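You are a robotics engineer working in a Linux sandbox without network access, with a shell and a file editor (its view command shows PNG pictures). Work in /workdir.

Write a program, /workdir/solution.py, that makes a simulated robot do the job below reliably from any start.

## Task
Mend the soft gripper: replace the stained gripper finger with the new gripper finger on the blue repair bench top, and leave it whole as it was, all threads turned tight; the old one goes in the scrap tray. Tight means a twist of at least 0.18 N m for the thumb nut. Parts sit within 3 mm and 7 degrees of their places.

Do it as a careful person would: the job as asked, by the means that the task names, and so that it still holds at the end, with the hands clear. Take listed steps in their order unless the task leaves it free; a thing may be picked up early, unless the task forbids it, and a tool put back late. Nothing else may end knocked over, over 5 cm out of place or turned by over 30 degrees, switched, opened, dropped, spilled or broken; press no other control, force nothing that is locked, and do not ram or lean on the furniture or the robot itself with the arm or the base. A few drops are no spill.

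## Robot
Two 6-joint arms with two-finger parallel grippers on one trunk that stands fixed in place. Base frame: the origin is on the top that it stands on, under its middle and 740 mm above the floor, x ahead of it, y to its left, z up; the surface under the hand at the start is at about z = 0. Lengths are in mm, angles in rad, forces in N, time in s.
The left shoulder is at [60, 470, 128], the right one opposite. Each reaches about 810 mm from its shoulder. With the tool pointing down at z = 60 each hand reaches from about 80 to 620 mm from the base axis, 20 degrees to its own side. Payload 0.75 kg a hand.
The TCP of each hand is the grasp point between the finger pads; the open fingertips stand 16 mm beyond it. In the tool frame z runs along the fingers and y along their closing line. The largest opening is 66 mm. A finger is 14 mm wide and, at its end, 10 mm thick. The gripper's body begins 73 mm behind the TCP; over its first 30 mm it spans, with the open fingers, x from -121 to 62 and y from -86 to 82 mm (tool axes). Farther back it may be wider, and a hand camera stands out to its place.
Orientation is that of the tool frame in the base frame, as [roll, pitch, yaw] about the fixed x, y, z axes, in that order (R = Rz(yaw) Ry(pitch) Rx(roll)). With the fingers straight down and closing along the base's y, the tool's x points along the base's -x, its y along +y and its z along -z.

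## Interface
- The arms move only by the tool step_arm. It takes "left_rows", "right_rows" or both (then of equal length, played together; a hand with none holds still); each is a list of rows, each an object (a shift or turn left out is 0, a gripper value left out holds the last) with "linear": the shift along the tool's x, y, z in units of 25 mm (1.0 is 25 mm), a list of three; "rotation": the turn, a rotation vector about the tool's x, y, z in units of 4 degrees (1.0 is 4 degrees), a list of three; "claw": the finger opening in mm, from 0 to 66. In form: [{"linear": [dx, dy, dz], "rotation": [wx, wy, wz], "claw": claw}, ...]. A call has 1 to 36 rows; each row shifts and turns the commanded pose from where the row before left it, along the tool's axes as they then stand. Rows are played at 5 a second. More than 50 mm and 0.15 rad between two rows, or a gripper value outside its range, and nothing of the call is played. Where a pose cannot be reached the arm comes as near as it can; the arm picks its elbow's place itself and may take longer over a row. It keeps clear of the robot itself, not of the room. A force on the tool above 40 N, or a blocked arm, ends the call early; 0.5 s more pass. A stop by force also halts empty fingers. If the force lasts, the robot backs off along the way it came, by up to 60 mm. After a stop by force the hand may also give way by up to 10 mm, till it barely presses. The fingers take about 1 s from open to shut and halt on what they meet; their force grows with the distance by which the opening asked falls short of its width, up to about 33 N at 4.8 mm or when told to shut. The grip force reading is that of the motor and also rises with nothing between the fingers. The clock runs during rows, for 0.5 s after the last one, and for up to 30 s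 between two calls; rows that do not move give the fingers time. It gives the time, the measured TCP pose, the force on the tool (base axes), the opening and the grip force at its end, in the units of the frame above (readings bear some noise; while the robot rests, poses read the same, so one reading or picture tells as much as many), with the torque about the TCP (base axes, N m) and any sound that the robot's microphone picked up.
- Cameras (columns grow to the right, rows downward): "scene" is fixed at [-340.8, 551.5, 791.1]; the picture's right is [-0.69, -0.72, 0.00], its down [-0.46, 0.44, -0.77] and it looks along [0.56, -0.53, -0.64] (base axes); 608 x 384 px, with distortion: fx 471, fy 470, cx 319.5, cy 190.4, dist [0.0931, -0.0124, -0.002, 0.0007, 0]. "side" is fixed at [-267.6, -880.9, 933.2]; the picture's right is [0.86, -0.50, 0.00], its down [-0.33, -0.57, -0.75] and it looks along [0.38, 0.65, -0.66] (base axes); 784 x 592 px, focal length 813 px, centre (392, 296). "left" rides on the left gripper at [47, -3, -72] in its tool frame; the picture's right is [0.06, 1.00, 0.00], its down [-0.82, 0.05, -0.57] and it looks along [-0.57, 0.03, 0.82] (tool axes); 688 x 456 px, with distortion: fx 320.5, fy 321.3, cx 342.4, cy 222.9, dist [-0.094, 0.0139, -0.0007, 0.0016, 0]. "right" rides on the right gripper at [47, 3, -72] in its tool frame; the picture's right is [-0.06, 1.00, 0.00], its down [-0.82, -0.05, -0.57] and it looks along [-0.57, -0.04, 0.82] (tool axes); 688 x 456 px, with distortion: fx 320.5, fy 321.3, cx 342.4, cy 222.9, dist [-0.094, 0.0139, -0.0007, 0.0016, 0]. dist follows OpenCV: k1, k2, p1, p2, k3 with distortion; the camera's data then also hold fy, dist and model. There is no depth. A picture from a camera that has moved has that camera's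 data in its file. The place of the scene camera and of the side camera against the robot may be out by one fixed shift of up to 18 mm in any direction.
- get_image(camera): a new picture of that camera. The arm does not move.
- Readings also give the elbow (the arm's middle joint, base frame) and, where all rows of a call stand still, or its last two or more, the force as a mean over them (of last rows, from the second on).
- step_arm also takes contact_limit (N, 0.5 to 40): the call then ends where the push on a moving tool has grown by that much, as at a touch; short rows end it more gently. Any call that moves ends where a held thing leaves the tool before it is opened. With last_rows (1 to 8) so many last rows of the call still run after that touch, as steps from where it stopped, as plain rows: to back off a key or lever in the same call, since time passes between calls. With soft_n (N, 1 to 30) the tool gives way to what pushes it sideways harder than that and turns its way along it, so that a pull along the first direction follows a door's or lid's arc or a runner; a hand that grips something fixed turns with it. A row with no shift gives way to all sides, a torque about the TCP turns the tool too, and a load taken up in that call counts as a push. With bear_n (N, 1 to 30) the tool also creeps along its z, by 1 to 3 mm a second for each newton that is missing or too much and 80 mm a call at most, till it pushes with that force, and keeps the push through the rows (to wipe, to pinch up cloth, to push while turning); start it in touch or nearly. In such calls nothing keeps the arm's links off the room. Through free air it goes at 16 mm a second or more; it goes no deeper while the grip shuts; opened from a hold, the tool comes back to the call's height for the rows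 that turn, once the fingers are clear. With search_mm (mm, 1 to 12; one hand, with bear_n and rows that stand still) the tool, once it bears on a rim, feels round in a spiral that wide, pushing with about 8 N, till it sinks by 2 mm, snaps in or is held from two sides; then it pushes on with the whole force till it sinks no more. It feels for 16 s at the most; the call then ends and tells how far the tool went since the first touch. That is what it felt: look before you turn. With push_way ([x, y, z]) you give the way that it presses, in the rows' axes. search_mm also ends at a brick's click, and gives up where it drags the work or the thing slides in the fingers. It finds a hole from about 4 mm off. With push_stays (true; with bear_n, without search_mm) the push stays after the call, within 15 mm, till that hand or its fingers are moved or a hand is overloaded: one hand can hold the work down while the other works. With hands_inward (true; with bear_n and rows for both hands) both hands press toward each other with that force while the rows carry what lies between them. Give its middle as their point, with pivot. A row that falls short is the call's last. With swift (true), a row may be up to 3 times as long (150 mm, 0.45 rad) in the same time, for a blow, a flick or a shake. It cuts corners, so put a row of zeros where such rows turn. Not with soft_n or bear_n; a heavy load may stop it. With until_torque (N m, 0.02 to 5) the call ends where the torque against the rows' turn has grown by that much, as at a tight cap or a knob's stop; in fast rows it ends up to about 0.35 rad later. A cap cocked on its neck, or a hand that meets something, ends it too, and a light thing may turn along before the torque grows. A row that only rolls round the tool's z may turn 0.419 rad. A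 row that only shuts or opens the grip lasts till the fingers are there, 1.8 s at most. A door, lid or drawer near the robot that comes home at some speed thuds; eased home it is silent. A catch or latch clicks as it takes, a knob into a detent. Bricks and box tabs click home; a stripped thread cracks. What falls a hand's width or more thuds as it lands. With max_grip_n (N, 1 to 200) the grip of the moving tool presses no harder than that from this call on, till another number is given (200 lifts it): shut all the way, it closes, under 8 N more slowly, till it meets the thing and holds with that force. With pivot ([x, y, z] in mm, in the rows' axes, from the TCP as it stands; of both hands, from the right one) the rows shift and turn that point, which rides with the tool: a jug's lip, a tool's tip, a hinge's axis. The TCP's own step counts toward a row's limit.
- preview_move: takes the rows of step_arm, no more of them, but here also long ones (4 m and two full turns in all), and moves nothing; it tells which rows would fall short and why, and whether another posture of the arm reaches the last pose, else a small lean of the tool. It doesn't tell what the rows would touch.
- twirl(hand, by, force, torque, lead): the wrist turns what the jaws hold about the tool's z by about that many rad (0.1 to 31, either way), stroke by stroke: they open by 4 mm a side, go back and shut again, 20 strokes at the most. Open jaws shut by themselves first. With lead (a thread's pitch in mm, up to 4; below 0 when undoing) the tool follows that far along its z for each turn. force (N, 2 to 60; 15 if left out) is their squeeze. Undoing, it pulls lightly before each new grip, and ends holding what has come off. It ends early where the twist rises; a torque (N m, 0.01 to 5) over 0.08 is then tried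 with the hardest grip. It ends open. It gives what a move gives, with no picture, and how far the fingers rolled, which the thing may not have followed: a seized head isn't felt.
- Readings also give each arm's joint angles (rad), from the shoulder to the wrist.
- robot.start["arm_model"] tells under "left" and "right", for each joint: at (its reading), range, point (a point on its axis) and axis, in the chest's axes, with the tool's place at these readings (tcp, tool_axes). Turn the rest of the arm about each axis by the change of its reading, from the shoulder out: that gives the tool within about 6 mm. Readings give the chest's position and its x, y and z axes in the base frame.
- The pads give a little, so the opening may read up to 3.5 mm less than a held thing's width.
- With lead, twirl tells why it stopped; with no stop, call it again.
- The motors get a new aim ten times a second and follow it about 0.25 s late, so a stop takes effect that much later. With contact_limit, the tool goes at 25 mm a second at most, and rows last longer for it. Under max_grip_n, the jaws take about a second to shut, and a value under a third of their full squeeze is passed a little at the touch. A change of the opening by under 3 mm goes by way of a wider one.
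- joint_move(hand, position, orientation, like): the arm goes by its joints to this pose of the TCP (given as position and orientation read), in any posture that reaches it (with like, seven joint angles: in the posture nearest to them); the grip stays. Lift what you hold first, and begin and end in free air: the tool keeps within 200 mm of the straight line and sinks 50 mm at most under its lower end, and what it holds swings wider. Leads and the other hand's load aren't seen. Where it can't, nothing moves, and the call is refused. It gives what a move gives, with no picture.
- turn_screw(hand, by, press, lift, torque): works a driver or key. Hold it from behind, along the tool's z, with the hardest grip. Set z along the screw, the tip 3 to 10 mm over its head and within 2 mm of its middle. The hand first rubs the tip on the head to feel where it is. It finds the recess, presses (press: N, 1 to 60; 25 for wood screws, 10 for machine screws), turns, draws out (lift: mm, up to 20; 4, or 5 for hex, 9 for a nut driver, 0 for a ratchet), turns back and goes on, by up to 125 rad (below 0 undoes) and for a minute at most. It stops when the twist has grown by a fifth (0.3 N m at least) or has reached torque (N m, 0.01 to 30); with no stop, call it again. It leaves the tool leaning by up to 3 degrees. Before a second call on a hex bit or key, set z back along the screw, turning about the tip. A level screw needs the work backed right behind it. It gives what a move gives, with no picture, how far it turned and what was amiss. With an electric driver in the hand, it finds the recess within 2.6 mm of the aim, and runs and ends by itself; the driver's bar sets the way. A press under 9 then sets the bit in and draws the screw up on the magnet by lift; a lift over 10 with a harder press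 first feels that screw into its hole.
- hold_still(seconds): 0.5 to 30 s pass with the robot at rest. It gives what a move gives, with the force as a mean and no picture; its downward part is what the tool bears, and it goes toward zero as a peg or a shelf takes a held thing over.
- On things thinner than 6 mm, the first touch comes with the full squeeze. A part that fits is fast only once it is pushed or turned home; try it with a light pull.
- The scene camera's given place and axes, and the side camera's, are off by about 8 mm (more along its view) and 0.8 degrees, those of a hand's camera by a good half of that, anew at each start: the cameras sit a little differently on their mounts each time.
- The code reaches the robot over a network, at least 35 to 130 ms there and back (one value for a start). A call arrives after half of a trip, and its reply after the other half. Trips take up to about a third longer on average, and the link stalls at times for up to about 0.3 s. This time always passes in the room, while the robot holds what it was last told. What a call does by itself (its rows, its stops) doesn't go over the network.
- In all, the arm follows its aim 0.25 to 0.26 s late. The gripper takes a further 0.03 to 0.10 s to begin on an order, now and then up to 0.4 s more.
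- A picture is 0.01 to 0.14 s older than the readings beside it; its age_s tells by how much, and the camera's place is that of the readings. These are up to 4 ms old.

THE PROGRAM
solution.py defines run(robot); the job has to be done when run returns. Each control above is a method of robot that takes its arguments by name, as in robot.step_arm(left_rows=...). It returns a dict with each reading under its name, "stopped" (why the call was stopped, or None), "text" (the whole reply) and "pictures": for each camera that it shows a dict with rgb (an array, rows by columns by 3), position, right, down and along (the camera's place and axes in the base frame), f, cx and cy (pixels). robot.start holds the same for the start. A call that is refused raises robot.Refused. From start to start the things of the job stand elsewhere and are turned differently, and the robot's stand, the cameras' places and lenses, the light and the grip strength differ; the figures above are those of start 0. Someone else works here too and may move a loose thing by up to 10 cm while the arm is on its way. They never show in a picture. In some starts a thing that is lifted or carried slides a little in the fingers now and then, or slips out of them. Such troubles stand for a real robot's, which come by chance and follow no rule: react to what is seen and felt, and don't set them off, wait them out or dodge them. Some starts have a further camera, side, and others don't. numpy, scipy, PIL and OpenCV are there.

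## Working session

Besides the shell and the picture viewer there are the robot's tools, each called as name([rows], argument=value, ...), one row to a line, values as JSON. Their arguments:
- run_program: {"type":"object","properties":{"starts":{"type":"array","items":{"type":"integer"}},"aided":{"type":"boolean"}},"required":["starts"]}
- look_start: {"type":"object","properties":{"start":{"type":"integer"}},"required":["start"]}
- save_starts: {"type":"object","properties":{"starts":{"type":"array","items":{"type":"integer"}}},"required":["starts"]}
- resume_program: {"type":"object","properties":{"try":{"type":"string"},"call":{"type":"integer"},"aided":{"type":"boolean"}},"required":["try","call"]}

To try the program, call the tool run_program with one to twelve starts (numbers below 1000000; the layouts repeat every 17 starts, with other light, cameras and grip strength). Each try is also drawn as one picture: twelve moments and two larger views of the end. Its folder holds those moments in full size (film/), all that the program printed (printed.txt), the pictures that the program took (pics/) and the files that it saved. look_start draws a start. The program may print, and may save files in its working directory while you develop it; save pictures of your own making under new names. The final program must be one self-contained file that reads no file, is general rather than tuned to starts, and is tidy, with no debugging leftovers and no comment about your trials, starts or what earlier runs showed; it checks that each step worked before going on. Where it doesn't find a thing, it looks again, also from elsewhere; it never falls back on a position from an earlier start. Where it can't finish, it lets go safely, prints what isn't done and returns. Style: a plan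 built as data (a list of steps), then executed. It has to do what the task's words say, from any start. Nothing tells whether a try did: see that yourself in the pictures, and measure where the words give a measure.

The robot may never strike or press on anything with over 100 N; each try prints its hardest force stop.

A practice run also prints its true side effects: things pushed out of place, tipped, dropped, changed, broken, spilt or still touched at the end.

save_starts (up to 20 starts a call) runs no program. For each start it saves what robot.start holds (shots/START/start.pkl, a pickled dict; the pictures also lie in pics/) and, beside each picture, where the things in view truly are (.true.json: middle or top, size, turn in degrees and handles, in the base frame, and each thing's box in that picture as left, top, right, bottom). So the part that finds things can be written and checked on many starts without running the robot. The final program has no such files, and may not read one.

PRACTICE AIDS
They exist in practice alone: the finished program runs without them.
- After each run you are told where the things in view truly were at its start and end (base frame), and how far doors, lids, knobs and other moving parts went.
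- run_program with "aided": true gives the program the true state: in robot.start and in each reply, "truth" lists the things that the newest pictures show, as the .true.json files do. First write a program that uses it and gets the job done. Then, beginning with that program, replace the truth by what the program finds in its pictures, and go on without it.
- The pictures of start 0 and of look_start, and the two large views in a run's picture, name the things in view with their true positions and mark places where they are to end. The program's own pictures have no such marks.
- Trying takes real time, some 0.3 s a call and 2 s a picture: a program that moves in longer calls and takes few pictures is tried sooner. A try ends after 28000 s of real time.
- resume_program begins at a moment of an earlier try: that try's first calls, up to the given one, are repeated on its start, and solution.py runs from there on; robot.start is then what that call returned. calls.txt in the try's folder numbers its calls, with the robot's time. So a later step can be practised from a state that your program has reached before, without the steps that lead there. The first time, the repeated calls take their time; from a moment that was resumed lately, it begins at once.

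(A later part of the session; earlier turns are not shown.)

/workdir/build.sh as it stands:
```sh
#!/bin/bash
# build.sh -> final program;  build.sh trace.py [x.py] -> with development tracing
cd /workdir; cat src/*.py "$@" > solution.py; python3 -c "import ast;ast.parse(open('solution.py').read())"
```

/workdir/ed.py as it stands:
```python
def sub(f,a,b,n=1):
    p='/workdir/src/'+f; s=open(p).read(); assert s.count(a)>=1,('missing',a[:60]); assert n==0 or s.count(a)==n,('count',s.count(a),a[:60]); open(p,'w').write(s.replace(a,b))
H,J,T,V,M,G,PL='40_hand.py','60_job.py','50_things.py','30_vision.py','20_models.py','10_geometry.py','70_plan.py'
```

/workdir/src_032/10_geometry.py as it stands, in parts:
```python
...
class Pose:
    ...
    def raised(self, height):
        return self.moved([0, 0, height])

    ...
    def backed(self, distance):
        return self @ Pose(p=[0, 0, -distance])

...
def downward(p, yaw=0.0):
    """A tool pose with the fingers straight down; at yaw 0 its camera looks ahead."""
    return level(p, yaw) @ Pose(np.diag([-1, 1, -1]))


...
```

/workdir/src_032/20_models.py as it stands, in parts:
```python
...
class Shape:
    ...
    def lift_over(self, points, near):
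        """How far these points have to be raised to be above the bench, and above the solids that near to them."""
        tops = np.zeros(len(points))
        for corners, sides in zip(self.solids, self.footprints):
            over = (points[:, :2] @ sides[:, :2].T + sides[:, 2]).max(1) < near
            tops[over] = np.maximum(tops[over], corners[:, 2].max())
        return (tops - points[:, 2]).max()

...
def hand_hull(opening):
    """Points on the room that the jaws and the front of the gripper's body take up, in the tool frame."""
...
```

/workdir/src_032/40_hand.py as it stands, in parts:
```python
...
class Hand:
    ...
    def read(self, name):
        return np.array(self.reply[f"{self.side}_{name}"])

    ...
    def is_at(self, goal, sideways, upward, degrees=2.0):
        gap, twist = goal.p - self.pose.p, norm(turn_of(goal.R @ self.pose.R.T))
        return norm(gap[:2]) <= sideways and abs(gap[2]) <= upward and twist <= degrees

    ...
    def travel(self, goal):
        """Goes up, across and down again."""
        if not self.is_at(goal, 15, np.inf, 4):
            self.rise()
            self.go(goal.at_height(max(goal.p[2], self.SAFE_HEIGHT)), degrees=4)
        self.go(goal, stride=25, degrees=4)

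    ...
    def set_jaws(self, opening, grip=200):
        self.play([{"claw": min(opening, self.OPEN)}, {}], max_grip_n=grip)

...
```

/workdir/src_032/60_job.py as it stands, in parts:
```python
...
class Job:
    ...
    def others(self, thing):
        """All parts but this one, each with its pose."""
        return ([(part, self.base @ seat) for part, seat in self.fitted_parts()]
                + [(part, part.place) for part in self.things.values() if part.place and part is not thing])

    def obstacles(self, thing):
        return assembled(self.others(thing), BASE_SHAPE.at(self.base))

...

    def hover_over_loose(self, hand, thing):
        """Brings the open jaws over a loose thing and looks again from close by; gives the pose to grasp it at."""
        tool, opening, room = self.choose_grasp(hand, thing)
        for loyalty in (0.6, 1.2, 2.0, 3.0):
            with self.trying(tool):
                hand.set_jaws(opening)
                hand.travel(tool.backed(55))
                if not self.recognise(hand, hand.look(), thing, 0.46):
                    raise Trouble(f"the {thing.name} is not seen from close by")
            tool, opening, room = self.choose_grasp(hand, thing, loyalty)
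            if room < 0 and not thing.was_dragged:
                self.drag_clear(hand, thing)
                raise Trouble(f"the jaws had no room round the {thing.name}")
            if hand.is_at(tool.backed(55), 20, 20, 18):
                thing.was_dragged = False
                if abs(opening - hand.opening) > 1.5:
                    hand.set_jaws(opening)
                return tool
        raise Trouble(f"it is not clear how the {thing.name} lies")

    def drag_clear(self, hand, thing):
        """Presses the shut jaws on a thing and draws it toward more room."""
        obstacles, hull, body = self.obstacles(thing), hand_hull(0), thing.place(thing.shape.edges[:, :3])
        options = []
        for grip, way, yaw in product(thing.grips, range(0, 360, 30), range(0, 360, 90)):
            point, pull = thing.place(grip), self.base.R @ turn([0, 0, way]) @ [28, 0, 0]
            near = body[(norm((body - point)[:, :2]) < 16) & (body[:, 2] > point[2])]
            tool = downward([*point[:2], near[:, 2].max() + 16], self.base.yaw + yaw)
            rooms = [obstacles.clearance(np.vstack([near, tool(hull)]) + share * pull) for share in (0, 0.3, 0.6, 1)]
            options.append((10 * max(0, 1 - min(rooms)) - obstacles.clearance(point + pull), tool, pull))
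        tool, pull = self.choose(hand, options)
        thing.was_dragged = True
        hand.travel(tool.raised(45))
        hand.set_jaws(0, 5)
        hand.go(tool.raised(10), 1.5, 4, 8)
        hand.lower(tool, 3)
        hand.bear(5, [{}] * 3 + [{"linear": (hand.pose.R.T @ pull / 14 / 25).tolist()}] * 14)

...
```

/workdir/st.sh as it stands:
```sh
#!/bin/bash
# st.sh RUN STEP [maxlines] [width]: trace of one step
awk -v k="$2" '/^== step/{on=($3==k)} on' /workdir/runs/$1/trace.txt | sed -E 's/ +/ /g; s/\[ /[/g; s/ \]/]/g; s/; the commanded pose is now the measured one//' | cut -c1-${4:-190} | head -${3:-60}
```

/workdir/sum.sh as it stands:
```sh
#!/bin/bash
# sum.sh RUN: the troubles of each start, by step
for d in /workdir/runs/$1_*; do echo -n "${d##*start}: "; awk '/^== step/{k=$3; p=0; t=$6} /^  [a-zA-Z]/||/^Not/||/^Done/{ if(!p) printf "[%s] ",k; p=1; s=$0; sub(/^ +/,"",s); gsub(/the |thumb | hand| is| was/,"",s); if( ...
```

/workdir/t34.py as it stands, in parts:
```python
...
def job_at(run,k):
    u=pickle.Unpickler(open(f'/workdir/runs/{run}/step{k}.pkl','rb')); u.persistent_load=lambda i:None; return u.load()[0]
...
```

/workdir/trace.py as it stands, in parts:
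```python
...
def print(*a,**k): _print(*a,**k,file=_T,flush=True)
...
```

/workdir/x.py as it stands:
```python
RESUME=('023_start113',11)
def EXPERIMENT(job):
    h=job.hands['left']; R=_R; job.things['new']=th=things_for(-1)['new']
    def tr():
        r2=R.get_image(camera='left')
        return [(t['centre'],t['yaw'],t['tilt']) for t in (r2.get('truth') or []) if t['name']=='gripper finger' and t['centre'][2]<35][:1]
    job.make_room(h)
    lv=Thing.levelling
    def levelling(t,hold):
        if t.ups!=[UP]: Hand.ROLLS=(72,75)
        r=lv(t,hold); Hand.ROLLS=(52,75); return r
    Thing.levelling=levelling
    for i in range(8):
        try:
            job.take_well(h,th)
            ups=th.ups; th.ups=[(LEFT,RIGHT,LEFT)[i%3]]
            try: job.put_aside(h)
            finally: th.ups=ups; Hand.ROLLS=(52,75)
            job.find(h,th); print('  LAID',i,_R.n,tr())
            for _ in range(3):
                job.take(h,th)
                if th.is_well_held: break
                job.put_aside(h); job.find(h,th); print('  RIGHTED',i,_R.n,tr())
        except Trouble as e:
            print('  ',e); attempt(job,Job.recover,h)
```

run_program(starts=[200,201,202,203,204,205,206,207,208,209,210,211], aided=true)

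```text
start 200: the program ran to its end; ended at 684 s after 430 calls; force stops 1, the hardest at 44 N; side effects: none; picture: runs/032_start200/film.png
truly, at the start (base frame, mm): gripper finger middle [139.0, 37.0, 40.0], turned 90.0 degrees; gripper finger middle [159.0, 137.0, 10.0], turned 114.0 degrees; clamp collar middle [182.0, 38.0, 57.0], turned -90.0 degrees; clamp collar middle [182.0, -38.0, 57.0], turned -90.0 degrees; thumb nut middle [182.0, 38.0, 72.0], turned -90.0 degrees; thumb nut middle [182.0, -38.0, 72.0], turned -90.0 degrees; stained gripper finger middle [138.0, -37.0, 40.0], turned -90.0 degrees; grip scrap top [120.0, -280.0, 4.0], turned -90.0 degrees; scrap tray middle [120.0, -280.0, 15.0], turned -90.0 degrees; leaflet middle [389.0, 341.0, 133.0], turned -87.0 degrees
truly, at the end (base frame, mm): gripper finger middle [139.0, 37.0, 40.0], turned 90.0 degrees; gripper finger middle [138.0, -36.0, 40.0], turned -91.0 degrees; clamp collar middle [182.0, 38.0, 57.0], turned -90.0 degrees; clamp collar middle [182.0, -39.0, 57.0], turned -120.0 degrees; thumb nut middle [182.0, 38.0, 72.0], turned -84.0 degrees; thumb nut middle [181.0, 6.0, 16.0], turned -7.0 degrees; stained gripper finger middle [121.0, -280.0, 13.0], turned -180.0 degrees; grip scrap top [120.0, -280.0, 4.0], turned -90.0 degrees; leaflet middle [389.0, 341.0, 133.0], turned -87.0 degrees; scrap tray middle [120.0, -280.0, 15.0], turned -90.0 degrees
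Not done: start the thumb nut on its thread; screw the thumb nut down tight; see that the other thumb nut is t

start 201: the program ran to its end; ended at 851 s after 662 calls; force stops 0; side effects: none; picture: runs/032_start201/film.png
truly, at the start (base frame, mm): gripper finger middle [139.0, 37.0, 40.0], turned 90.0 degrees; gripper finger middle [44.0, 289.0, 10.0], turned -108.0 degrees; clamp collar middle [182.0, 38.0, 57.0], turned -90.0 degrees; clamp collar middle [182.0, -38.0, 57.0], turned -90.0 degrees; thumb nut middle [182.0, 38.0, 72.0], turned -90.0 degrees; thumb nut middle [182.0, -38.0, 72.0], turned -90.0 degrees; stained gripper finger middle [138.0, -37.0, 40.0], turned -90.0 degrees; grip scrap top [120.0, -280.0, 4.0], turned -90.0 degrees; scrap tray middle [120.0, -280.0, 15.0], turned -90.0 degrees; leaflet middle [505.0, 278.0, 133.0], turned -89.0 degrees
truly, at the end (base frame, mm): gripper finger middle [139.0, 37.0, 40.0], turned 90.0 degrees; gripper finger middle [139.0, -36.0, 40.0], turned -91.0 degrees; clamp collar middle [182.0, 38.0, 57.0], turned -90.0 degrees; clamp collar middle [182.0, -39.0, 57.0], turned -161.0 degrees; thumb nut middle [182.0, 38.0, 72.0], turned -111.0 degrees; thumb nut middle [182.0, -38.0, 72.0], turned 171.0 degrees; stained gripper finger middle [110.0, -278.0, 14.0], turned -88.0 degrees; grip scrap top [120.0, -280.0, 4.0], turned -90.0 degrees; scrap tray middle [120.0, -280.0, 15.0], turned -90.0 degrees; leaflet middle [505.0, 278.0, 133.0], turned -89.0 degrees
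Done: the new finger is fitted, both thumb nuts are tight, and the stained finger lies in the scrap tray.

start 202: the program ran to its end; ended at 914 s after 554 calls; force stops 0; side effects: none; picture: runs/032_start202/film.png
truly, at the start (base frame, mm): gripper finger middle [139.0, 87.0, 40.0], turned 90.0 degrees; gripper finger middle [309.0, 183.0, 10.0], turned 97.0 degrees; clamp collar middle [182.0, 88.0, 57.0], turned -90.0 degrees; clamp collar middle [182.0, 12.0, 57.0], turned -90.0 degrees; thumb nut middle [182.0, 88.0, 72.0], turned -90.0 degrees; thumb nut middle [182.0, 12.0, 72.0], turned -90.0 degrees; stained gripper finger middle [139.0, 13.0, 40.0], turned -90.0 degrees; grip scrap top [120.0, -230.0, 4.0], turned -90.0 degrees; leaflet middle [519.0, 359.0, 133.0], turned -91.0 degrees; scrap tray middle [120.0, -230.0, 15.0], turned -90.0 degrees
truly, at the end (base frame, mm): gripper finger middle [139.0, 87.0, 40.0], turned 90.0 degrees; gripper finger middle [139.0, 13.0, 40.0], turned -90.0 degrees; clamp collar middle [182.0, 88.0, 57.0], turned -90.0 degrees; clamp collar middle [183.0, 12.0, 57.0], turned 167.0 degrees; thumb nut middle [182.0, 88.0, 72.0], turned -113.0 degrees; thumb nut middle [182.0, 12.0, 72.0], turned -170.0 degrees; stained gripper finger middle [120.0, -228.0, 14.0], turned -89.0 degrees; grip scrap top [120.0, -231.0, 4.0], turned -90.0 degrees; scrap tray middle [120.0, -231.0, 15.0], turned -90.0 degrees; leaflet middle [519.0, 359.0, 133.0], turned -91.0 degrees
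Done: the new finger is fitted, both thumb nuts are tight, and the stained finger lies in the scrap tray.

start 203: the program ran to its end; ended at 662 s after 393 calls; force stops 0; side effects: none; picture: runs/032_start203/film.png
truly, at the start (base frame, mm): gripper finger middle [139.0, 37.0, 40.0], turned 90.0 degrees; gripper finger middle [138.0, 168.0, 10.0], turned 113.0 degrees; clamp collar middle [182.0, 38.0, 57.0], turned -90.0 degrees; clamp collar middle [182.0, -38.0, 57.0], turned -90.0 degrees; thumb nut middle [182.0, 38.0, 72.0], turned -90.0 degrees; thumb nut middle [182.0, -38.0, 72.0], turned -90.0 degrees; stained gripper finger middle [138.0, -37.0, 40.0], turned -90.0 degrees; grip scrap top [120.0, -280.0, 4.0], turned -90.0 degrees; leaflet middle [475.0, 210.0, 133.0], turned -80.0 degrees; scrap tray middle [120.0, -280.0, 15.0], turned -90.0 degrees
truly, at the end (base frame, mm): gripper finger middle [139.0, 37.0, 40.0], turned 90.0 degrees; gripper finger middle [139.0, -38.0, 40.0], turned -90.0 degrees; clamp collar middle [182.0, 38.0, 57.0], turned -90.0 degrees; clamp collar middle [182.0, -39.0, 57.0], turned -134.0 degrees; thumb nut middle [182.0, 38.0, 72.0], turned -113.0 degrees; thumb nut middle [182.0, -38.0, 72.0], turned -156.0 degrees; stained gripper finger middle [114.0, -272.0, 14.0], turned -91.0 degrees; grip scrap top [120.0, -280.0, 4.0], turned -90.0 degrees; scrap tray middle [120.0, -280.0, 15.0], turned -90.0 degrees; leaflet middle [475.0, 210.0, 133.0], turned -80.0 degrees
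Done: the new finger is fitted, both thumb nuts are tight, and the stained finger lies in the scrap tray.

start 204: the program ran to its end; ended at 923 s after 524 calls; force stops 0; side effects: none; picture: runs/032_start204/film.png
truly, at the start (base frame, mm): gripper finger middle [139.0, 37.0, 40.0], turned 90.0 degrees; gripper finger middle [216.0, 254.0, 10.0], turned 141.0 degrees; clamp collar middle [182.0, 38.0, 57.0], turned -90.0 degrees; clamp collar middle [182.0, -38.0, 57.0], turned -90.0 degrees; thumb nut middle [182.0, 38.0, 72.0], turned -90.0 degrees; thumb nut middle [182.0, -38.0, 72.0], turned -90.0 degrees; stained gripper finger middle [138.0, -37.0, 40.0], turned -90.0 degrees; grip scrap top [120.0, -280.0, 4.0], turned -90.0 degrees; scrap tray middle [120.0, -280.0, 15.0], turned -90.0 degrees; leaflet middle [486.0, 320.0, 133.0], turned -84.0 degrees
truly, at the end (base frame, mm): gripper finger middle [139.0, 37.0, 40.0], turned 90.0 degrees; gripper finger middle [138.0, -36.0, 40.0], turned -90.0 degrees; clamp collar middle [182.0, 38.0, 57.0], turned -90.0 degrees; clamp collar middle [182.0, -38.0, 57.0], turned 43.0 degrees; thumb nut middle [182.0, 38.0, 72.0], turned -114.0 degrees; thumb nut middle [182.0, -38.0, 72.0], turned -123.0 degrees; stained gripper finger middle [127.0, -280.0, 14.0], turned -91.0 degrees; grip scrap top [120.0, -280.0, 4.0], turned -90.0 degrees; scrap tray middle [120.0, -280.0, 15.0], turned -90.0 degrees; leaflet middle [486.0, 320.0, 133.0], turned -84.0 degrees
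Done: the new finger is fitted, both thumb nuts are tight, and the stained finger lies in the scrap tray.

start 205: the program ran to its end; ended at 715 s after 429 calls; force stops 0; side effects: none; picture: runs/032_start205/film.png
truly, at the start (base frame, mm): gripper finger middle [139.0, 37.0, 40.0], turned 90.0 degrees; gripper finger middle [171.0, 170.0, 10.0], turned 66.0 degrees; clamp collar middle [182.0, 38.0, 57.0], turned -90.0 degrees; clamp collar middle [182.0, -38.0, 57.0], turned -90.0 degrees; thumb nut middle [182.0, 38.0, 72.0], turned -90.0 degrees; thumb nut middle [182.0, -38.0, 72.0], turned -90.0 degrees; stained gripper finger middle [138.0, -37.0, 40.0], turned -90.0 degrees; grip scrap top [120.0, -280.0, 4.0], turned -90.0 degrees; leaflet middle [486.0, 252.0, 133.0], turned -83.0 degrees; scrap tray middle [120.0, -280.0, 15.0], turned -90.0 degrees
truly, at the end (base frame, mm): gripper finger middle [139.0, 37.0, 40.0], turned 90.0 degrees; gripper finger middle [138.0, -36.0, 40.0], turned -91.0 degrees; clamp collar middle [182.0, 38.0, 57.0], turned -90.0 degrees; clamp collar middle [182.0, -38.0, 57.0], turned 180.0 degrees; thumb nut middle [182.0, 38.0, 72.0], turned -112.0 degrees; thumb nut middle [182.0, -38.0, 72.0], turned 124.0 degrees; stained gripper finger middle [125.0, -280.0, 14.0], turned -90.0 degrees; grip scrap top [120.0, -281.0, 4.0], turned -89.0 degrees; scrap tray middle [120.0, -281.0, 15.0], turned -89.0 degrees; leaflet middle [486.0, 252.0, 133.0], turned -83.0 degrees
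Done: the new finger is fitted, both thumb nuts are tight, and the stained finger lies in the scrap tray.

start 206: the program ran to its end; ended at 843 s after 479 calls; force stops 0; side effects: none; picture: runs/032_start206/film.png
truly, at the start (base frame, mm): gripper finger middle [139.0, 37.0, 40.0], turned 90.0 degrees; gripper finger middle [291.0, 162.0, 10.0], turned 77.0 degrees; clamp collar middle [182.0, 38.0, 57.0], turned -90.0 degrees; clamp collar middle [182.0, -38.0, 57.0], turned -90.0 degrees; thumb nut middle [182.0, 38.0, 72.0], turned -90.0 degrees; thumb nut middle [182.0, -38.0, 72.0], turned -90.0 degrees; stained gripper finger middle [138.0, -37.0, 40.0], turned -90.0 degrees; grip scrap top [120.0, -280.0, 4.0], turned -90.0 degrees; scrap tray middle [120.0, -280.0, 15.0], turned -90.0 degrees; leaflet middle [485.0, 359.0, 133.0], turned -91.0 degrees
truly, at the end (base frame, mm): gripper finger middle [139.0, 37.0, 40.0], turned 90.0 degrees; gripper finger middle [139.0, -37.0, 40.0], turned -89.0 degrees; clamp collar middle [182.0, 38.0, 57.0], turned -90.0 degrees; clamp collar middle [182.0, -39.0, 57.0], turned -84.0 degrees; thumb nut middle [182.0, 38.0, 72.0], turned -112.0 degrees; thumb nut middle [182.0, -38.0, 72.0], turned 18.0 degrees; stained gripper finger middle [113.0, -278.0, 14.0], turned -89.0 degrees; grip scrap top [120.0, -280.0, 4.0], turned -90.0 degrees; scrap tray middle [120.0, -280.0, 15.0], turned -90.0 degrees; leaflet middle [485.0, 359.0, 133.0], turned -91.0 degrees
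Done: the new finger is fitted, both thumb nuts are tight, and the stained finger lies in the scrap tray.

start 207: the program ran to its end; ended at 805 s after 477 calls; force stops 0; side effects: none; picture: runs/032_start207/film.png
truly, at the start (base frame, mm): gripper finger middle [139.0, 37.0, 40.0], turned 90.0 degrees; gripper finger middle [46.0, 310.0, 10.0], turned 121.0 degrees; clamp collar middle [182.0, 38.0, 57.0], turned -90.0 degrees; clamp collar middle [182.0, -38.0, 57.0], turned -90.0 degrees; thumb nut middle [182.0, 38.0, 72.0], turned -90.0 degrees; thumb nut middle [182.0, -38.0, 72.0], turned -90.0 degrees; stained gripper finger middle [138.0, -37.0, 40.0], turned -90.0 degrees; grip scrap top [120.0, -280.0, 4.0], turned -90.0 degrees; leaflet middle [423.0, 210.0, 133.0], turned -89.0 degrees; scrap tray middle [120.0, -280.0, 15.0], turned -90.0 degrees
truly, at the end (base frame, mm): gripper finger middle [139.0, 37.0, 40.0], turned 90.0 degrees; gripper finger middle [139.0, -37.0, 40.0], turned -90.0 degrees; clamp collar middle [182.0, 38.0, 57.0], turned -90.0 degrees; clamp collar middle [182.0, -38.0, 57.0], turned 53.0 degrees; thumb nut middle [182.0, 38.0, 72.0], turned -110.0 degrees; thumb nut middle [182.0, -38.0, 72.0], turned -175.0 degrees; stained gripper finger middle [127.0, -280.0, 14.0], turned -90.0 degrees; grip scrap top [120.0, -280.0, 4.0], turned -90.0 degrees; scrap tray middle [120.0, -280.0, 15.0], turned -90.0 degrees; leaflet middle [423.0, 210.0, 133.0], turned -89.0 degrees
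Done: the new finger is fitted, both thumb nuts are tight, and the stained finger lies in the scrap tray.

start 208: the program ran to its end; ended at 737 s after 434 calls; force stops 0; side effects: none; picture: runs/032_start208/film.png
truly, at the start (base frame, mm): gripper finger middle [139.0, 37.0, 40.0], turned 90.0 degrees; gripper finger middle [101.0, 242.0, 10.0], turned 129.0 degrees; clamp collar middle [182.0, 38.0, 57.0], turned -90.0 degrees; clamp collar middle [182.0, -38.0, 57.0], turned -90.0 degrees; thumb nut middle [182.0, 38.0, 72.0], turned -90.0 degrees; thumb nut middle [182.0, -38.0, 72.0], turned -90.0 degrees; stained gripper finger middle [138.0, -37.0, 40.0], turned -90.0 degrees; grip scrap top [120.0, -280.0, 4.0], turned -90.0 degrees; leaflet middle [410.0, 310.0, 133.0], turned -86.0 degrees; scrap tray middle [120.0, -280.0, 15.0], turned -90.0 degrees
truly, at the end (base frame, mm): gripper finger middle [139.0, 37.0, 40.0], turned 90.0 degrees; gripper finger middle [138.0, -37.0, 40.0], turned -91.0 degrees; clamp collar middle [182.0, 38.0, 57.0], turned -90.0 degrees; clamp collar middle [182.0, -39.0, 57.0], turned 178.0 degrees; thumb nut middle [182.0, 38.0, 72.0], turned -112.0 degrees; thumb nut middle [182.0, -38.0, 72.0], turned 77.0 degrees; stained gripper finger middle [118.0, -281.0, 14.0], turned -89.0 degrees; grip scrap top [120.0, -280.0, 4.0], turned -90.0 degrees; scrap tray middle [120.0, -280.0, 15.0], turned -90.0 degrees; leaflet middle [410.0, 310.0, 133.0], turned -86.0 degrees
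Done: the new finger is fitted, both thumb nuts are tight, and the stained finger lies in the scrap tray.

start 209: the program ran to its end; ended at 506 s after 316 calls; force stops 0; side effects: none; picture: runs/032_start209/film.png
truly, at the start (base frame, mm): gripper finger middle [139.0, 37.0, 40.0], turned 90.0 degrees; gripper finger middle [203.0, 308.0, 10.0], turned -109.0 degrees; clamp collar middle [182.0, 38.0, 57.0], turned -90.0 degrees; clamp collar middle [182.0, -38.0, 57.0], turned -90.0 degrees; thumb nut middle [182.0, 38.0, 72.0], turned -90.0 degrees; thumb nut middle [182.0, -38.0, 72.0], turned -90.0 degrees; stained gripper finger middle [138.0, -37.0, 40.0], turned -90.0 degrees; grip scrap top [120.0, -280.0, 4.0], turned -90.0 degrees; scrap tray middle [120.0, -280.0, 15.0], turned -90.0 degrees; leaflet middle [456.0, 346.0, 133.0], turned -102.0 degrees
truly, at the end (base frame, mm): gripper finger middle [139.0, 37.0, 40.0], turned 90.0 degrees; gripper finger middle [139.0, -37.0, 40.0], turned -90.0 degrees; clamp collar middle [182.0, 38.0, 57.0], turned -90.0 degrees; clamp collar middle [182.0, -39.0, 57.0], turned -122.0 degrees; thumb nut middle [182.0, 38.0, 72.0], turned -113.0 degrees; thumb nut middle [182.0, -38.0, 72.0], turned -144.0 degrees; stained gripper finger middle [109.0, -280.0, 14.0], turned -88.0 degrees; grip scrap top [120.0, -280.0, 4.0], turned -90.0 degrees; scrap tray middle [120.0, -280.0, 15.0], turned -90.0 degrees; leaflet middle [456.0, 346.0, 133.0], turned -102.0 degrees
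Done: the new finger is fitted, both thumb nuts are tight, and the stained finger lies in the scrap tray.

start 210: the program ran to its end; ended at 660 s after 389 calls; force stops 0; side effects: grip worn was dropped, not set down; picture: runs/032_start210/film.png
truly, at the start (base frame, mm): gripper finger middle [139.0, 37.0, 40.0], turned 90.0 degrees; gripper finger middle [61.0, 305.0, 10.0], turned 79.0 degrees; clamp collar middle [182.0, 38.0, 57.0], turned -90.0 degrees; clamp collar middle [182.0, -38.0, 57.0], turned -90.0 degrees; thumb nut middle [182.0, 38.0, 72.0], turned -90.0 degrees; thumb nut middle [182.0, -38.0, 72.0], turned -90.0 degrees; stained gripper finger middle [138.0, -37.0, 40.0], turned -90.0 degrees; grip scrap top [120.0, -280.0, 4.0], turned -90.0 degrees; leaflet middle [451.0, 326.0, 133.0], turned -102.0 degrees; scrap tray middle [120.0, -280.0, 15.0], turned -90.0 degrees
truly, at the end (base frame, mm): gripper finger middle [139.0, 37.0, 40.0], turned 90.0 degrees; gripper finger middle [139.0, -38.0, 40.0], turned -89.0 degrees; clamp collar middle [182.0, 38.0, 57.0], turned -90.0 degrees; clamp collar middle [182.0, -39.0, 57.0], turned 179.0 degrees; thumb nut middle [182.0, 38.0, 72.0], turned -112.0 degrees; thumb nut middle [182.0, -38.0, 72.0], turned -154.0 degrees; stained gripper finger middle [112.0, -281.0, 14.0], turned -90.0 degrees; grip scrap top [120.0, -280.0, 4.0], turned -90.0 degrees; scrap tray middle [120.0, -280.0, 15.0], turned -90.0 degrees; leaflet middle [451.0, 326.0, 133.0], turned -102.0 degrees
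Done: the new finger is fitted, both thumb nuts are tight, and the stained finger lies in the scrap tray.

start 211: the program ran to its end; ended at 650 s after 413 calls; force stops 0; side effects: none; picture: runs/032_start211/film.png
truly, at the start (base frame, mm): gripper finger middle [139.0, 87.0, 40.0], turned 90.0 degrees; gripper finger middle [139.0, 271.0, 10.0], turned 30.0 degrees; clamp collar middle [182.0, 88.0, 57.0], turned -90.0 degrees; clamp collar middle [182.0, 12.0, 57.0], turned -90.0 degrees; thumb nut middle [182.0, 88.0, 72.0], turned -90.0 degrees; thumb nut middle [182.0, 12.0, 72.0], turned -90.0 degrees; stained gripper finger middle [139.0, 13.0, 40.0], turned -90.0 degrees; grip scrap top [120.0, -230.0, 4.0], turned -90.0 degrees; scrap tray middle [120.0, -230.0, 15.0], turned -90.0 degrees; leaflet middle [501.0, 390.0, 133.0], turned -89.0 degrees
truly, at the end (base frame, mm): gripper finger middle [139.0, 87.0, 40.0], turned 90.0 degrees; gripper finger middle [139.0, 14.0, 40.0], turned -91.0 degrees; clamp collar middle [182.0, 88.0, 57.0], turned -90.0 degrees; clamp collar middle [182.0, 12.0, 57.0], turned 174.0 degrees; thumb nut middle [182.0, 88.0, 72.0], turned -111.0 degrees; thumb nut middle [182.0, 12.0, 72.0], turned 54.0 degrees; stained gripper finger middle [127.0, -231.0, 14.0], turned -90.0 degrees; grip scrap top [120.0, -230.0, 4.0], turned -90.0 degrees; scrap tray middle [120.0, -230.0, 15.0], turned -90.0 degrees; leaflet middle [501.0, 390.0, 133.0], turned -89.0 degrees
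Done: the new finger is fitted, both thumb nuts are tight, and the stained finger lies in the scrap tray.
```

```bash
cd /workdir && ./build.sh && ./sum.sh 032 | sed 's/right stopped on its way/Rstop/g; s/left stopped on its way/Lstop/g; s/\[17\] Done.*both ;//'; ./st.sh 032_start200 13 200 150 | grep -v -E "TEXT|shift|settle" | sed -n 1,60p
```

```text
200: [6] INJ; nut has slipped out; [8] INJ; stained finger has slipped out; [11] INJ; new finger has slipped out; [13] INJ; nut has slipped out; Rstop; ++++++++nut not seen from close by; Rstop; Not done: start nut on its thr; t=399
201: [7] INJ; collar has slipped out; [8] INJ; [11] +new finger has slipped out; [12] INJ; collar has slipped out; jaws had no room round collar; right arm does not reach there; Rstop; left arm does not reach there; right arm does not reach there; left arm does not reach there; [13] INJ; nut has slipped out;  t=847
202: [6] INJ; nut has slipped out; [7] INJ; collar has slipped out; [11] INJ; new finger has slipped out; [12] INJ; collar has slipped out; jaws had no room round collar; Rstop; jaws had no room round collar; [13] INJ; Rstop;  t=910
203: [6] INJ; nut has slipped out; [7] INJ; collar has slipped out; [8] INJ; stained finger has slipped out; [11] INJ; new finger has slipped out; [13] INJ; nut has slipped out; + t=658
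204: [6] INJ; nut has slipped out; [7] INJ; collar has slipped out; jaws had no room round collar; [11] INJ; new finger has slipped out; [12] INJ; collar has slipped out; [13] INJ; nut has slipped out; jaws had no room round nut;  t=920
205: [7] INJ; collar has slipped out; [8] INJ; [12] +collar has slipped out; [13] INJ; nut has slipped out;  t=712
206: [6] INJ; nut has slipped out; jaws had no room round nut; [11] INJ; new finger has slipped out; [12] INJ; collar has slipped out; [13] INJ; nut has slipped out;  t=839
207: [6] INJ; nut has slipped out; [7] INJ; collar has slipped out; jaws had no room round collar; [8] INJ; stained finger has slipped out; [13] jaws missed nut; INJ;  t=801
208: [6] INJ; nut has slipped out; [7] INJ; collar has slipped out; [11] INJ; new finger has slipped out; jaws missed new finger; [12] INJ; collar has slipped out; [13] jaws missed nut;  t=733
209: [7] INJ; collar has slipped out; [11] INJ;  t=502
210: [7] INJ; collar has slipped out; [8] INJ; stained finger has slipped out;  t=656
211: [8] INJ; stained finger has slipped out; [11] INJ; new finger has slipped out;  t=647
== step 13 call 237 t=399 start the thumb nut on its thread
 239 402s locate thumb nut 0.95/70 0.93/71 0.50/119 0.83/74 0.43/111 0.48/75 0.47/112 0.54/108 0.60/85 [264.5 -150.7 2.2] 0.0 tilt 0.3 true [([270.0, 
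 240 402s grasp [264.5 -150.7 14.2] yaw -145 lean 0 open 45 room 15.8
 241 405s jaws 45.38981476112036 [207.4 -148.9 228.9] F[1.9 3.1 1.9] Tz0.00 w45.8/0
 245 417s locate thumb nut 0.78/70 0.80/69 0.43/105 0.63/69 0.41/110 0.46/110 0.51/84 0.45/74 0.49/107 [264. -151.5 6.] 110.0 tilt 1.4 true [([270.0, 
 246 417s grasp [264. -151.5 18.] yaw -145 lean 0 open 45 room 19.1
 250 424s lower r [264. -151.5 18.] gap [-0.4 0.2 -1.6] [-0.2 0.1 0.1] F[0.8 1.4 1.3] Tz-0.01 w45.8/0
 251 425s lower r [264. -151.5 18.] gap [-0.3 0.6 0.7] [0.2 -0.1 0.1] F[-1.6 -3.1 0.5] Tz0.03 w45.8/0
 252 426s jaws 0 [264.6 -151.6 17.5] F[-0.5 -0.6 3.3] Tz0.00 w24.6/33
 254 428s locate thumb nut 0.81/51 [262.6 -152.1 27.1] -0.2 tilt 1.1 hold [-0.7 -0.2 -1.6] [0.6 -0.4] true [([269.0, -165.0, 28.0], -45.0, 0)]
 257 432s sight True 0.77/191 [-1.7 -0.5 1.9] [-3.5 12.7 0.]
 257 432s locate thumb nut 0.79/50 [174.7 -25.8 98.6] 17.9 tilt 0.7 hold [-0.5 -0.2 -2.] [0.4 -0.4] true [([183.0, -38.0, 99.0], -27.0, 2)]
 INJECT thumb nut row 0/2 from [175.1 -23.7 98.3]
 261 440s lower r [173.6 -24.7 86.] gap [-1.2 -1.4 -1.8] [0. 0.1 0.] F[0.7 0.5 8.5] Tz0.02 w0.0/26 load@stud[1.3 1.4 69.8]
 the thumb nut has slipped out
 the thumb nut is no longer in the jaws
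 263 442s jaws 12.0 [174.4 -24.6 88.] F[-0.3 -0.5 -1.4] Tz0.02 w12.0/0
 265 445s jaws 66.0 [175.6 -23.7 126.6] F[0.6 2.1 -0.8] Tz0.04 w65.5/0
 268 456s sight True 0.81/392 [-1.9 -1. 1.4] [-4.4 14. 0.]
 268 456s locate thumb nut 0.84/71 0.38/113 0.38/113 0.50/85 0.50/85 0.79/72 0.79/72 0.50/112 0.80/73 [176.8 20.9 5.4] 10.0 tilt 0.5 true [([181.0, 6.
 270 458s sight True 0.80/436 [-1.9 -1. 1.3] [-4.3 14.8 0.4]
 270 458s locate thumb nut 0.81/71 0.79/70 0.52/120 0.52/120 0.85/73 0.85/73 0.54/75 0.54/75 0.41/107 0.79/73 [180.8 19.8 2.5] -80.1 tilt 23.0 true [(
 271 458s grasp [179.7 19.6 12.2] yaw -171 lean 0 open 45 room -9.8
 272 461s jaws 45.398940113078304 [117.4 19.6 225.9] F[0. -1.3 -1.] Tz-0.01 w45.5/0
 the right hand was stopped on its way
 278 477s jaws 66.0 [181.1 24.3 134.6] F[0.2 1.3 -1.9] Tz-0.02 w66.0/0
 281 487s sight True 0.83/438 [-1.9 -0.9 1.3] [-4.2 14.8 0.1]
 281 487s locate thumb nut 0.82/75 0.77/71 0.52/120 0.52/120 0.82/75 0.81/75 0.42/114 0.42/114 0.38/112 0.78/72 [180.6 19.3 1.7] -80.3 tilt 21.1 true 
 282 487s unreachable [176.6 18.8 14.2] -172 32
 283 487s unreachable [176.6 18.8 14.2] -172 32
 284 487s grasp [180.5 19.3 13.2] yaw 8 lean 16 open 45 room -10.1
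 285 490s jaws 45.38885575832484 [121.9 23.8 225.7] F[0.3 4.6 0.2] Tz0.06 w45.2/0
 the right hand was stopped on its way
 291 501s jaws 66.0 [197.7 24.4 133.2] F[1.8 5.5 -0.7] Tz0.01 w66.1/0
 293 503s sight True 0.82/438 [-1.9 -1. 1.3] [-4.7 14.7 0.2]
 293 503s locate thumb nut 0.82/71 0.79/71 0.54/116 0.54/114 0.84/72 0.84/72 0.57/73 0.58/73 0.46/109 0.82/72 [181. 18. 1.6] -110.0 tilt 23.3 true [([
 294 503s grasp [179. 18.8 12.9] yaw 160 lean 16 open 37 room -9.8
 295 505s jaws 37.39999744080096 [119. 22.3 222.4] F[0.5 1.3 -1.2] Tz0.02 w36.8/0
 the right hand was stopped on its way
 301 522s jaws 66.0 [164.2 27. 133.9] F[-0.4 -0.1 -0.8] Tz0.00 w66.0/0
 303 530s sight True 0.83/434 [-2. -1.1 1.2] [-4.6 14.8 0.1]
 303 530s locate thumb nut 0.89/73 0.81/71 0.48/108 0.48/107 0.81/71 0.81/71 0.56/75 0.55/75 0.48/111 0.81/72 [180.5 18.3 1.5] -109.7 tilt 21.7 true [
 304 530s grasp [176.9 19.4 13.9] yaw -18 lean 30 open 45 room -9.6
 305 532s jaws 45.38404892144661 [123.4 22.3 231.3] F[0.6 1.8 -1.4] Tz0.01 w45.2/0
 STOP 308 stopped in row 6 (right hand): the force on the tool passed its limit at 44 N (the readings are from after the stop)
 the right hand was stopped on its way
 312 545s jaws 66.0 [149.2 36.2 133.5] F[1. 3.3 0.] Tz0.02 w66.1/0
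 314 547s sight True 0.81/427 [-1.9 -1. 1.4] [-4.3 14.6 0.2]
 314 547s locate thumb nut 0.89/70 0.83/71 0.40/114 0.40/114 0.84/71 0.43/108 0.43/108 0.42/112 0.42/112 0.78/72 [180.3 18.2 2.5] -109.6 tilt 20.7 tru
 315 547s grasp [179.3 18.5 12.3] yaw -17 lean 0 open 45 room -9.7
 316 549s jaws 45.37430998380876 [122.6 23.3 221.8] F[1.3 1.9 -2.5] Tz0.00 w45.1/0
 the right hand was stopped on its way
 321 558s jaws 66.0 [179.8 19.9 135.5] F[0.3 0.9 -2.4] Tz0.03 w66.0/0
 323 560s sight True 0.81/446 [-2. -1. 1.3] [-4.4 14.9 0.1]
 323 560s locate thumb nut 0.86/75 0.80/70 0.46/108 0.46/108 0.78/71 0.78/71 0.43/111 0.44/111 0.40/113 0.77/72 [180. 18.6 2.6] -109.5 tilt 20.3 true 
 324 560s unreachable [173.5 20.4 14.9] -16 52
 325 560s unreachable [173.5 20.4 14.9] -16 52
 326 560s grasp [179. 18.8 12.5] yaw 164 lean 0 open 45 room -9.5
 327 562s jaws 45.34678420052379 [122.7 19.2 232.4] F[0. -1.4 -1.] Tz0.00 w44.9/0
 the right hand was stopped on its way
```

```bash
cd /workdir && for s in 201 202; do ./st.sh 032_start$s 12 300 130 | grep -v -E "TEXT|settle" | grep -B5 -E "stopped on its way" | cut -c1-130; echo; done; ./st.sh 032_start201 12 400 130 | grep -E "locate|^ ?the" | sed -E 's/( [01]\.[0-9]+\/[0-9]+)+//' | cut -c1-120 | head -40
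```

```text
 283 408s unreachable [190.6 -81. 33.7] 70 0
 284 408s unreachable [192.3 -76.3 33.7] 70 0
 the right arm does not reach there
 285 414s shift r [165.3 -120.6 130.] gap [-0.5 -1.2 1.5] [0.1 0.2 0.1] F[1.3 0.3 -2.5] Tz0.05 w33.9/0
 287 416s shift r [165.8 -119.4 128.5] gap [0.9 0.9 1.] [-51.9 14.2 -2.6] F[0.4 0.6 0.1] Tz-0.04 w33.9/0
 the right hand was stopped on its way

 243 421s grasp [27.3 -166. 19.8] yaw -28 lean 0 open 47 room -2.2
 244 423s jaws 47.39997291885929 [29.9 -175. 73.] F[0.5 1.7 1.] Tz0.03 w47.4/0
 245 425s shift r [27.3 -166. 51.8] gap [-1.6 1.6 0.7] [0.3 -0.1 0.1] F[-0.1 -4.1 -0.3] Tz0.04 w47.4/0
 STOP 246 stopped in row 5 (right hand): the force on the tool changed by as much as was asked; the commanded pose now lies on the
 247 428s shift r [27.3 -166. 36.8] gap [-0.3 -1.9 -9.7] [-0.4 -0.1 0.1] F[0.6 -0.5 -0.2] Tz0.01 w47.2/0
 the right hand was stopped on its way

 196 328s locate collar [319.3 -206.7 3.2] -0.0 tilt 0.8 true [([330.0, -2
 201 333s locate collar [317.5 -210. 6.8] 50.0 tilt 3.1 true [([330.0, -22
 208 342s locate collar [316.2 -211.4 20.8] -0.0 tilt 2.6 hold [1.6 0. 1.1] [2.5 0.] true [([330.0, -223.0, 22.0], -32.0
 the collar has slipped out
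 the collar is no longer in the jaws
 215 354s locate collar [208.5 -76.9 8.8] 159.1 tilt 90.8 
 217 356s locate collar [209.7 -78.6 10.3] 160.6 t
 222 366s locate collar [205.4 -76.8 21.6] 158.4 t
 the jaws had no room round the collar
 239 398s locate collar [194.7 -76.6 18.9] 159.8 t
 244 408s locate collar [192.3 -76.3 22.4] 160.4 t
 the right arm does not reach there
 the right hand was stopped on its way
 293 428s locate collar [193.5 -76.3 22.] 159.5 ti
 the left arm does not reach there
 337 439s locate collar [194.5 -76.7 19.9] 160.2 t
 342 449s locate collar [193. -76.9 22.7] 159.7 ti
 the right arm does not reach there
 389 467s locate collar [198.3 -77.5 7.9] 160.6 
```

```bash
cd /workdir && sed -n '/^ *239 398s locate/,/^ *293 428s/p' runs/032_start201/trace.txt | cut -c1-230 | awk '/TEXT.*fall short/{n++; if(n>3) next} /unreachable/{m++; if(m>6) next} {print}'; sed -n '/^ *389 467s locate/,$p' runs/032_start201/trace.txt | grep -v TEXT | head -70 | grep -E "grasp|locate|^  the" | sed -E 's/( [01]\.[0-9]+\/[0-9]+)+//' | cut -c1-120 | head
```

```text
    239 398s locate collar 0.79/85 0.41/72 0.75/85 0.75/85 0.53/85 0.53/85 0.53/83 0.54/83 0.51/72 0.40/71 [194.7 -76.6  18.9] 159.8 tilt 91.5  true [([211.0, -87.0, 22.0], 250.0, 90)]
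    240 398s grasp [190.7 -87.5  26.6] yaw 70 lean 52 open 34 room 3.0
    241 401s jaws 34.39999752294182 [154.  -74.3 223.2] F[-0.4  0.7 -1.3] Tz-0.01 w33.9/0
    242 407s shift r [ 175.7 -128.2  130. ] gap [ 2.3 -0.3 -8.5] [-0.1  0.3  1.1] F[ 1.4  2.9 -0.2] Tz-0.02 w33.9/0
    243 408s shift r [ 175.7 -128.2   60.4] gap [ 0.2  1.7 -3.6] [-0.9  0.1 -0. ] F[ 0.3 -0.2  3. ] Tz0.01 w33.9/0
    244 408s sight True 0.33/181 0.69/239 [ 1.7 -1.9  2.9] [-20.1  16.9  -3. ]
    244 408s locate collar 0.69/73 0.38/85 0.47/73 0.47/73 0.33/82 0.32/82 0.42/76 0.42/76 0.43/76 0.77/46 [192.3 -76.3  22.4] 160.4 tilt 90.3  true [([211.0, -87.0, 22.0], 250.0, 90)]
      TEXT ["right hand would fall short: row 1, 2 (row 1: the arm can't take that pose from this posture; short by 28.0 mm and 0.052 rad; another posture of the arm reaches the last pose)"]
    245 408s unreachable [190.7 -80.8  31.2] 70 52
      TEXT ["right hand would fall short: row 1, 2 (row 1: the arm can't take that pose from this posture; short by 29.0 mm and 0.052 rad; another posture of the arm reaches the last pose)"]
    246 408s unreachable [189.7 -83.7  27.2] 70 52
      TEXT ["right hand would fall short: row 1, 2 (row 1: the arm can't take that pose from this posture; short by 29.0 mm and 0.052 rad; another posture of the arm reaches the last pose)"]
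    247 408s unreachable [189.4 -84.5  34.3] 70 52
    248 408s unreachable [190.1 -82.5  28.8] 70 30
    249 408s unreachable [188.3 -87.4  30.3] 70 52
    250 408s unreachable [191.6 -78.4  31.3] 70 30
  the right arm does not reach there
    285 414s shift r [ 165.3 -120.6  130. ] gap [-0.5 -1.2  1.5] [0.1 0.2 0.1] F[ 1.3  0.3 -2.5] Tz0.05 w33.9/0
      TEXT ["right hand out of reach, approached as far as the arm can: row 3 (row 3: the arm can't take that pose from this posture; short by 1.0 mm and 0.07 rad)"]
    287 416s settle [ 164.9 -120.2  127.5] F[0.4 0.6 0.1] Tz-0.04 w33.9/0
    287 416s shift r [ 165.8 -119.4  128.5] gap [0.9 0.9 1. ] [-51.9  14.2  -2.6] F[0.4 0.6 0.1] Tz-0.04 w33.9/0
  the right hand was stopped on its way
    288 419s shift r [ 164.9 -120.2  127.5] gap [1.2 3.7 0.1] [-0.1 -0.7 -1.4] F[-0.7 -3.  -1.8] Tz-0.04 w33.9/0
    289 420s jaws 66.0 [ 164.  -123.3  128.1] F[-0.5 -2.1 -0.2] Tz-0.02 w66.0/0
    290 424s shift r [ 250. -290.  220.] gap [ 0.4 -2.1 -0.3] [ 0.2 -0.7 -0.5] F[ 0.   0.7 -2.3] Tz0.00 w66.0/0
      TEXT ['left hand out of reach, approached as far as the arm can: row 13 (row 13: the arm is stretched; short by 18.0 mm and 0.0 rad)']
    292 428s settle [139.6 -43.4 214.1] F[-0.2  2.6  0.4] Tz0.01 w51.0/0
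    292 428s shift l [132.3 -76.3 220. ] gap [ -7.3 -32.9   5.9] [-0.4  0.3 -0.2] F[-0.2  2.6  0.4] Tz0.01 w51.0/0
    293 428s sight True 0.83/412 [-0.5 -1.3  2.4] [-24.4   7.6  -3.8]
    389 467s locate collar [198.3 -77.5   7.9] 160.6 tilt 88.4  true [([211.0, -87.0, 22.0], 250.0, 90)]
  the left arm does not reach there
    433 478s locate collar [197.6 -76.3  12.1] 159.7 tilt 89.9  true [([211.0, -87.0, 22.0], 250.0, 90)]
    436 478s grasp [196.  -80.8  25.3] yaw 70 lean 30 open 34 room -1.6
    440 487s locate collar [194.  -74.6  20.9] -20.2 tilt 92.3  true [([211.0, -87.0, 22.0], 250.0, 90)]
    444 487s grasp [191.8 -80.6  27. ] yaw 70 lean 30 open 34 room 1.7
    450 497s locate collar [193.3 -72.9  95. ] -19.8 tilt 90.0 hold [-13.    0.   12.6] [-49.7   0. ]  true [([213.0, -8
    454 504s locate collar [ 317.7 -209.3   34. ] -50.0 tilt 152.8 hold [-13.    0.1  13. ] [-49.2   0.3]  true [([337.0
```

```bash
cd /workdir && cat > e.py <<'E'
exec(open('ed.py').read())
sub(J,'''    def hover_over_loose(self, hand, thing):
''','''    def hover(self, thing, tool, opening):
        """The pose from which to approach a tool pose at a loose thing, with the jaws well clear of the others."""
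        hover = tool.backed(55)
        return hover.raised(max(0, 5 + self.obstacles(thing).lift_over(hover(hand_hull(opening)), 5)))

    def hover_over_loose(self, hand, thing):
''')
sub(J,'''                hand.travel(tool.backed(55))
''','''                hand.travel(self.hover(thing, tool, opening))
''')
sub(J,'''hand.is_at(tool.backed(55), 20, 20, 18)''','''hand.is_at(self.hover(thing, tool, opening), 20, 20, 18)''')
sub(J,'''        hand.travel(tool.raised(45))
        hand.set_jaws(0, 5)
''','''        hand.travel(self.hover(thing, tool, hand.opening))
        hand.set_jaws(0, 5)
''')
E
python e.py && ./build.sh trace.py && cat > t43.py <<'E'
exec(open('t34.py').read().split("if __name__")[0])
import re
# how much the hover would have been raised at the grasps of the logged runs
out=[]
for f in sorted(glob.glob('runs/03[012]*/trace.txt')):
    run=f.split('/')[1]; job=None
    for l in open(f):
        if l.startswith('== step'): k=int(l.split()[2]); job=None
        m=re.match(r'\s+(\d+) \d+s locate (thumb nut|collar|stained finger|new finger)',l)
        if m: key={'thumb nut':'nut','collar':'collar','stained finger':'old','new finger':'new'}[m[2]]
        m=re.match(r'\s+(\d+) \d+s grasp \[(.*)\] yaw (\S+) lean (\d+) open (\d+) room (\S+)',l)
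        if m and int(m[4])<8:
            job=job or job_at(run,k)
            if key in job.stack: job.stack.remove(key)
            tool=downward(np.array(m[2].split(),float),float(m[3])); up=job.hover(job.things[key],tool,float(m[5])).p[2]-tool.p[2]-55
            out.append(up)
            if up>1: print(run,m[1],key,round(up),'room',m[6])
print(len(out))
E
python t43.py | tr '\n' ';'
```

```text
032_start200 271 nut 34 room -9.8;032_start200 315 nut 34 room -9.7;032_start200 326 nut 34 room -9.5;032_start200 338 nut 33 room -9.0;032_start200 376 nut 33 room -9.0;344;
```

```bash
cd /workdir && ./build.sh && rm -rf src_033 && cp -r src src_033 && cat src/10_geometry.py && awk 'length>120' solution.py | wc -l && grep -n -i -E "open\(|pickle|truth|trial|start [0-9]|debug|TODO" solution.py; python - <<'E'
import ast,re,collections
s=open('/workdir/solution.py').read(); t=ast.parse(s)
words=collections.Counter(re.findall(r'\w+',s))
names=[n.name for n in ast.walk(t) if isinstance(n,(ast.FunctionDef,ast.ClassDef))]+[a.asname or a.name for n in ast.walk(t) if isinstance(n,(ast.Import,ast.ImportFrom)) for a in n.names]+[n.id for n in ast.walk(t) if isinstance(n,ast.Name) and isinstance(n.ctx,ast.Store)]
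print('unused:',sorted({n for n in names if words[n]<2}))
E
wc solution.py
```

```text
"""Replaces the stained finger of the soft gripper with the new one.

Things are located by fitting edge models to the hand cameras' pictures. The soft gripper itself serves as the
reference that tells where each hand truly is; the jaws in the picture tell how each camera sits on its hand.
"""
from contextlib import contextmanager, suppress
from dataclasses import dataclass
from functools import cached_property
from itertools import permutations, product
from typing import Callable, NamedTuple

import cv2
import numpy as np
from scipy.spatial import ConvexHull
from scipy.spatial.transform import Rotation

RANDOM = np.random.default_rng(0)


# ------------------------------------------------------------------------------------------------ geometry

class Pose:
    """A rigid transform: the axes R and the origin p of one frame in another."""

    def __init__(self, R=np.eye(3), p=(0, 0, 0)):
        self.R, self.p = np.array(R, float), np.array(p, float)

    def __matmul__(self, other):
        return Pose(self.R @ other.R, self(other.p))

    def __call__(self, points):
        return np.asarray(points, float) @ self.R.T + self.p

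    @property
    def inverse(self):
        return Pose(self.R.T, -self.R.T @ self.p)

    @property
    def yaw(self):
        return heading(self.R[:, 0])

    def moved(self, shift):
        return Pose(self.R, self.p + shift)

    def raised(self, height):
        return self.moved([0, 0, height])

    def at_height(self, height):
        return self.raised(height - self.p[2])

    def backed(self, distance):
        return self @ Pose(p=[0, 0, -distance])

    def turned_about(self, point, degrees):
        """This pose, turned about a point and axes of the frame that it is given in."""
        R = turn(degrees)
        return Pose(R, point - R @ point) @ self


def turn(degrees):
    return Rotation.from_rotvec(degrees, degrees=True).as_matrix()


def turn_of(R):
    return Rotation.from_matrix(R).as_rotvec(degrees=True)


def level(p, yaw=0.0):
    return Pose(turn([0, 0, yaw]), p)


def downward(p, yaw=0.0):
    """A tool pose with the fingers straight down; at yaw 0 its camera looks ahead."""
    return level(p, yaw) @ Pose(np.diag([-1, 1, -1]))


def norm(v):
    return np.linalg.norm(v, axis=-1)


def heading(v):
    return np.degrees(np.arctan2(v[1], v[0]))


def slope(v):
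    """How far a unit vector leans from the vertical, in degrees."""
    return np.degrees(np.arccos(np.clip(v[2], -1, 1)))


def wrapped(degrees):
    return (degrees + 180) % 360 - 180

0
unused: ['__add__', '__call__', '__matmul__', 'run']
 1577  9183 78401 solution.py
```

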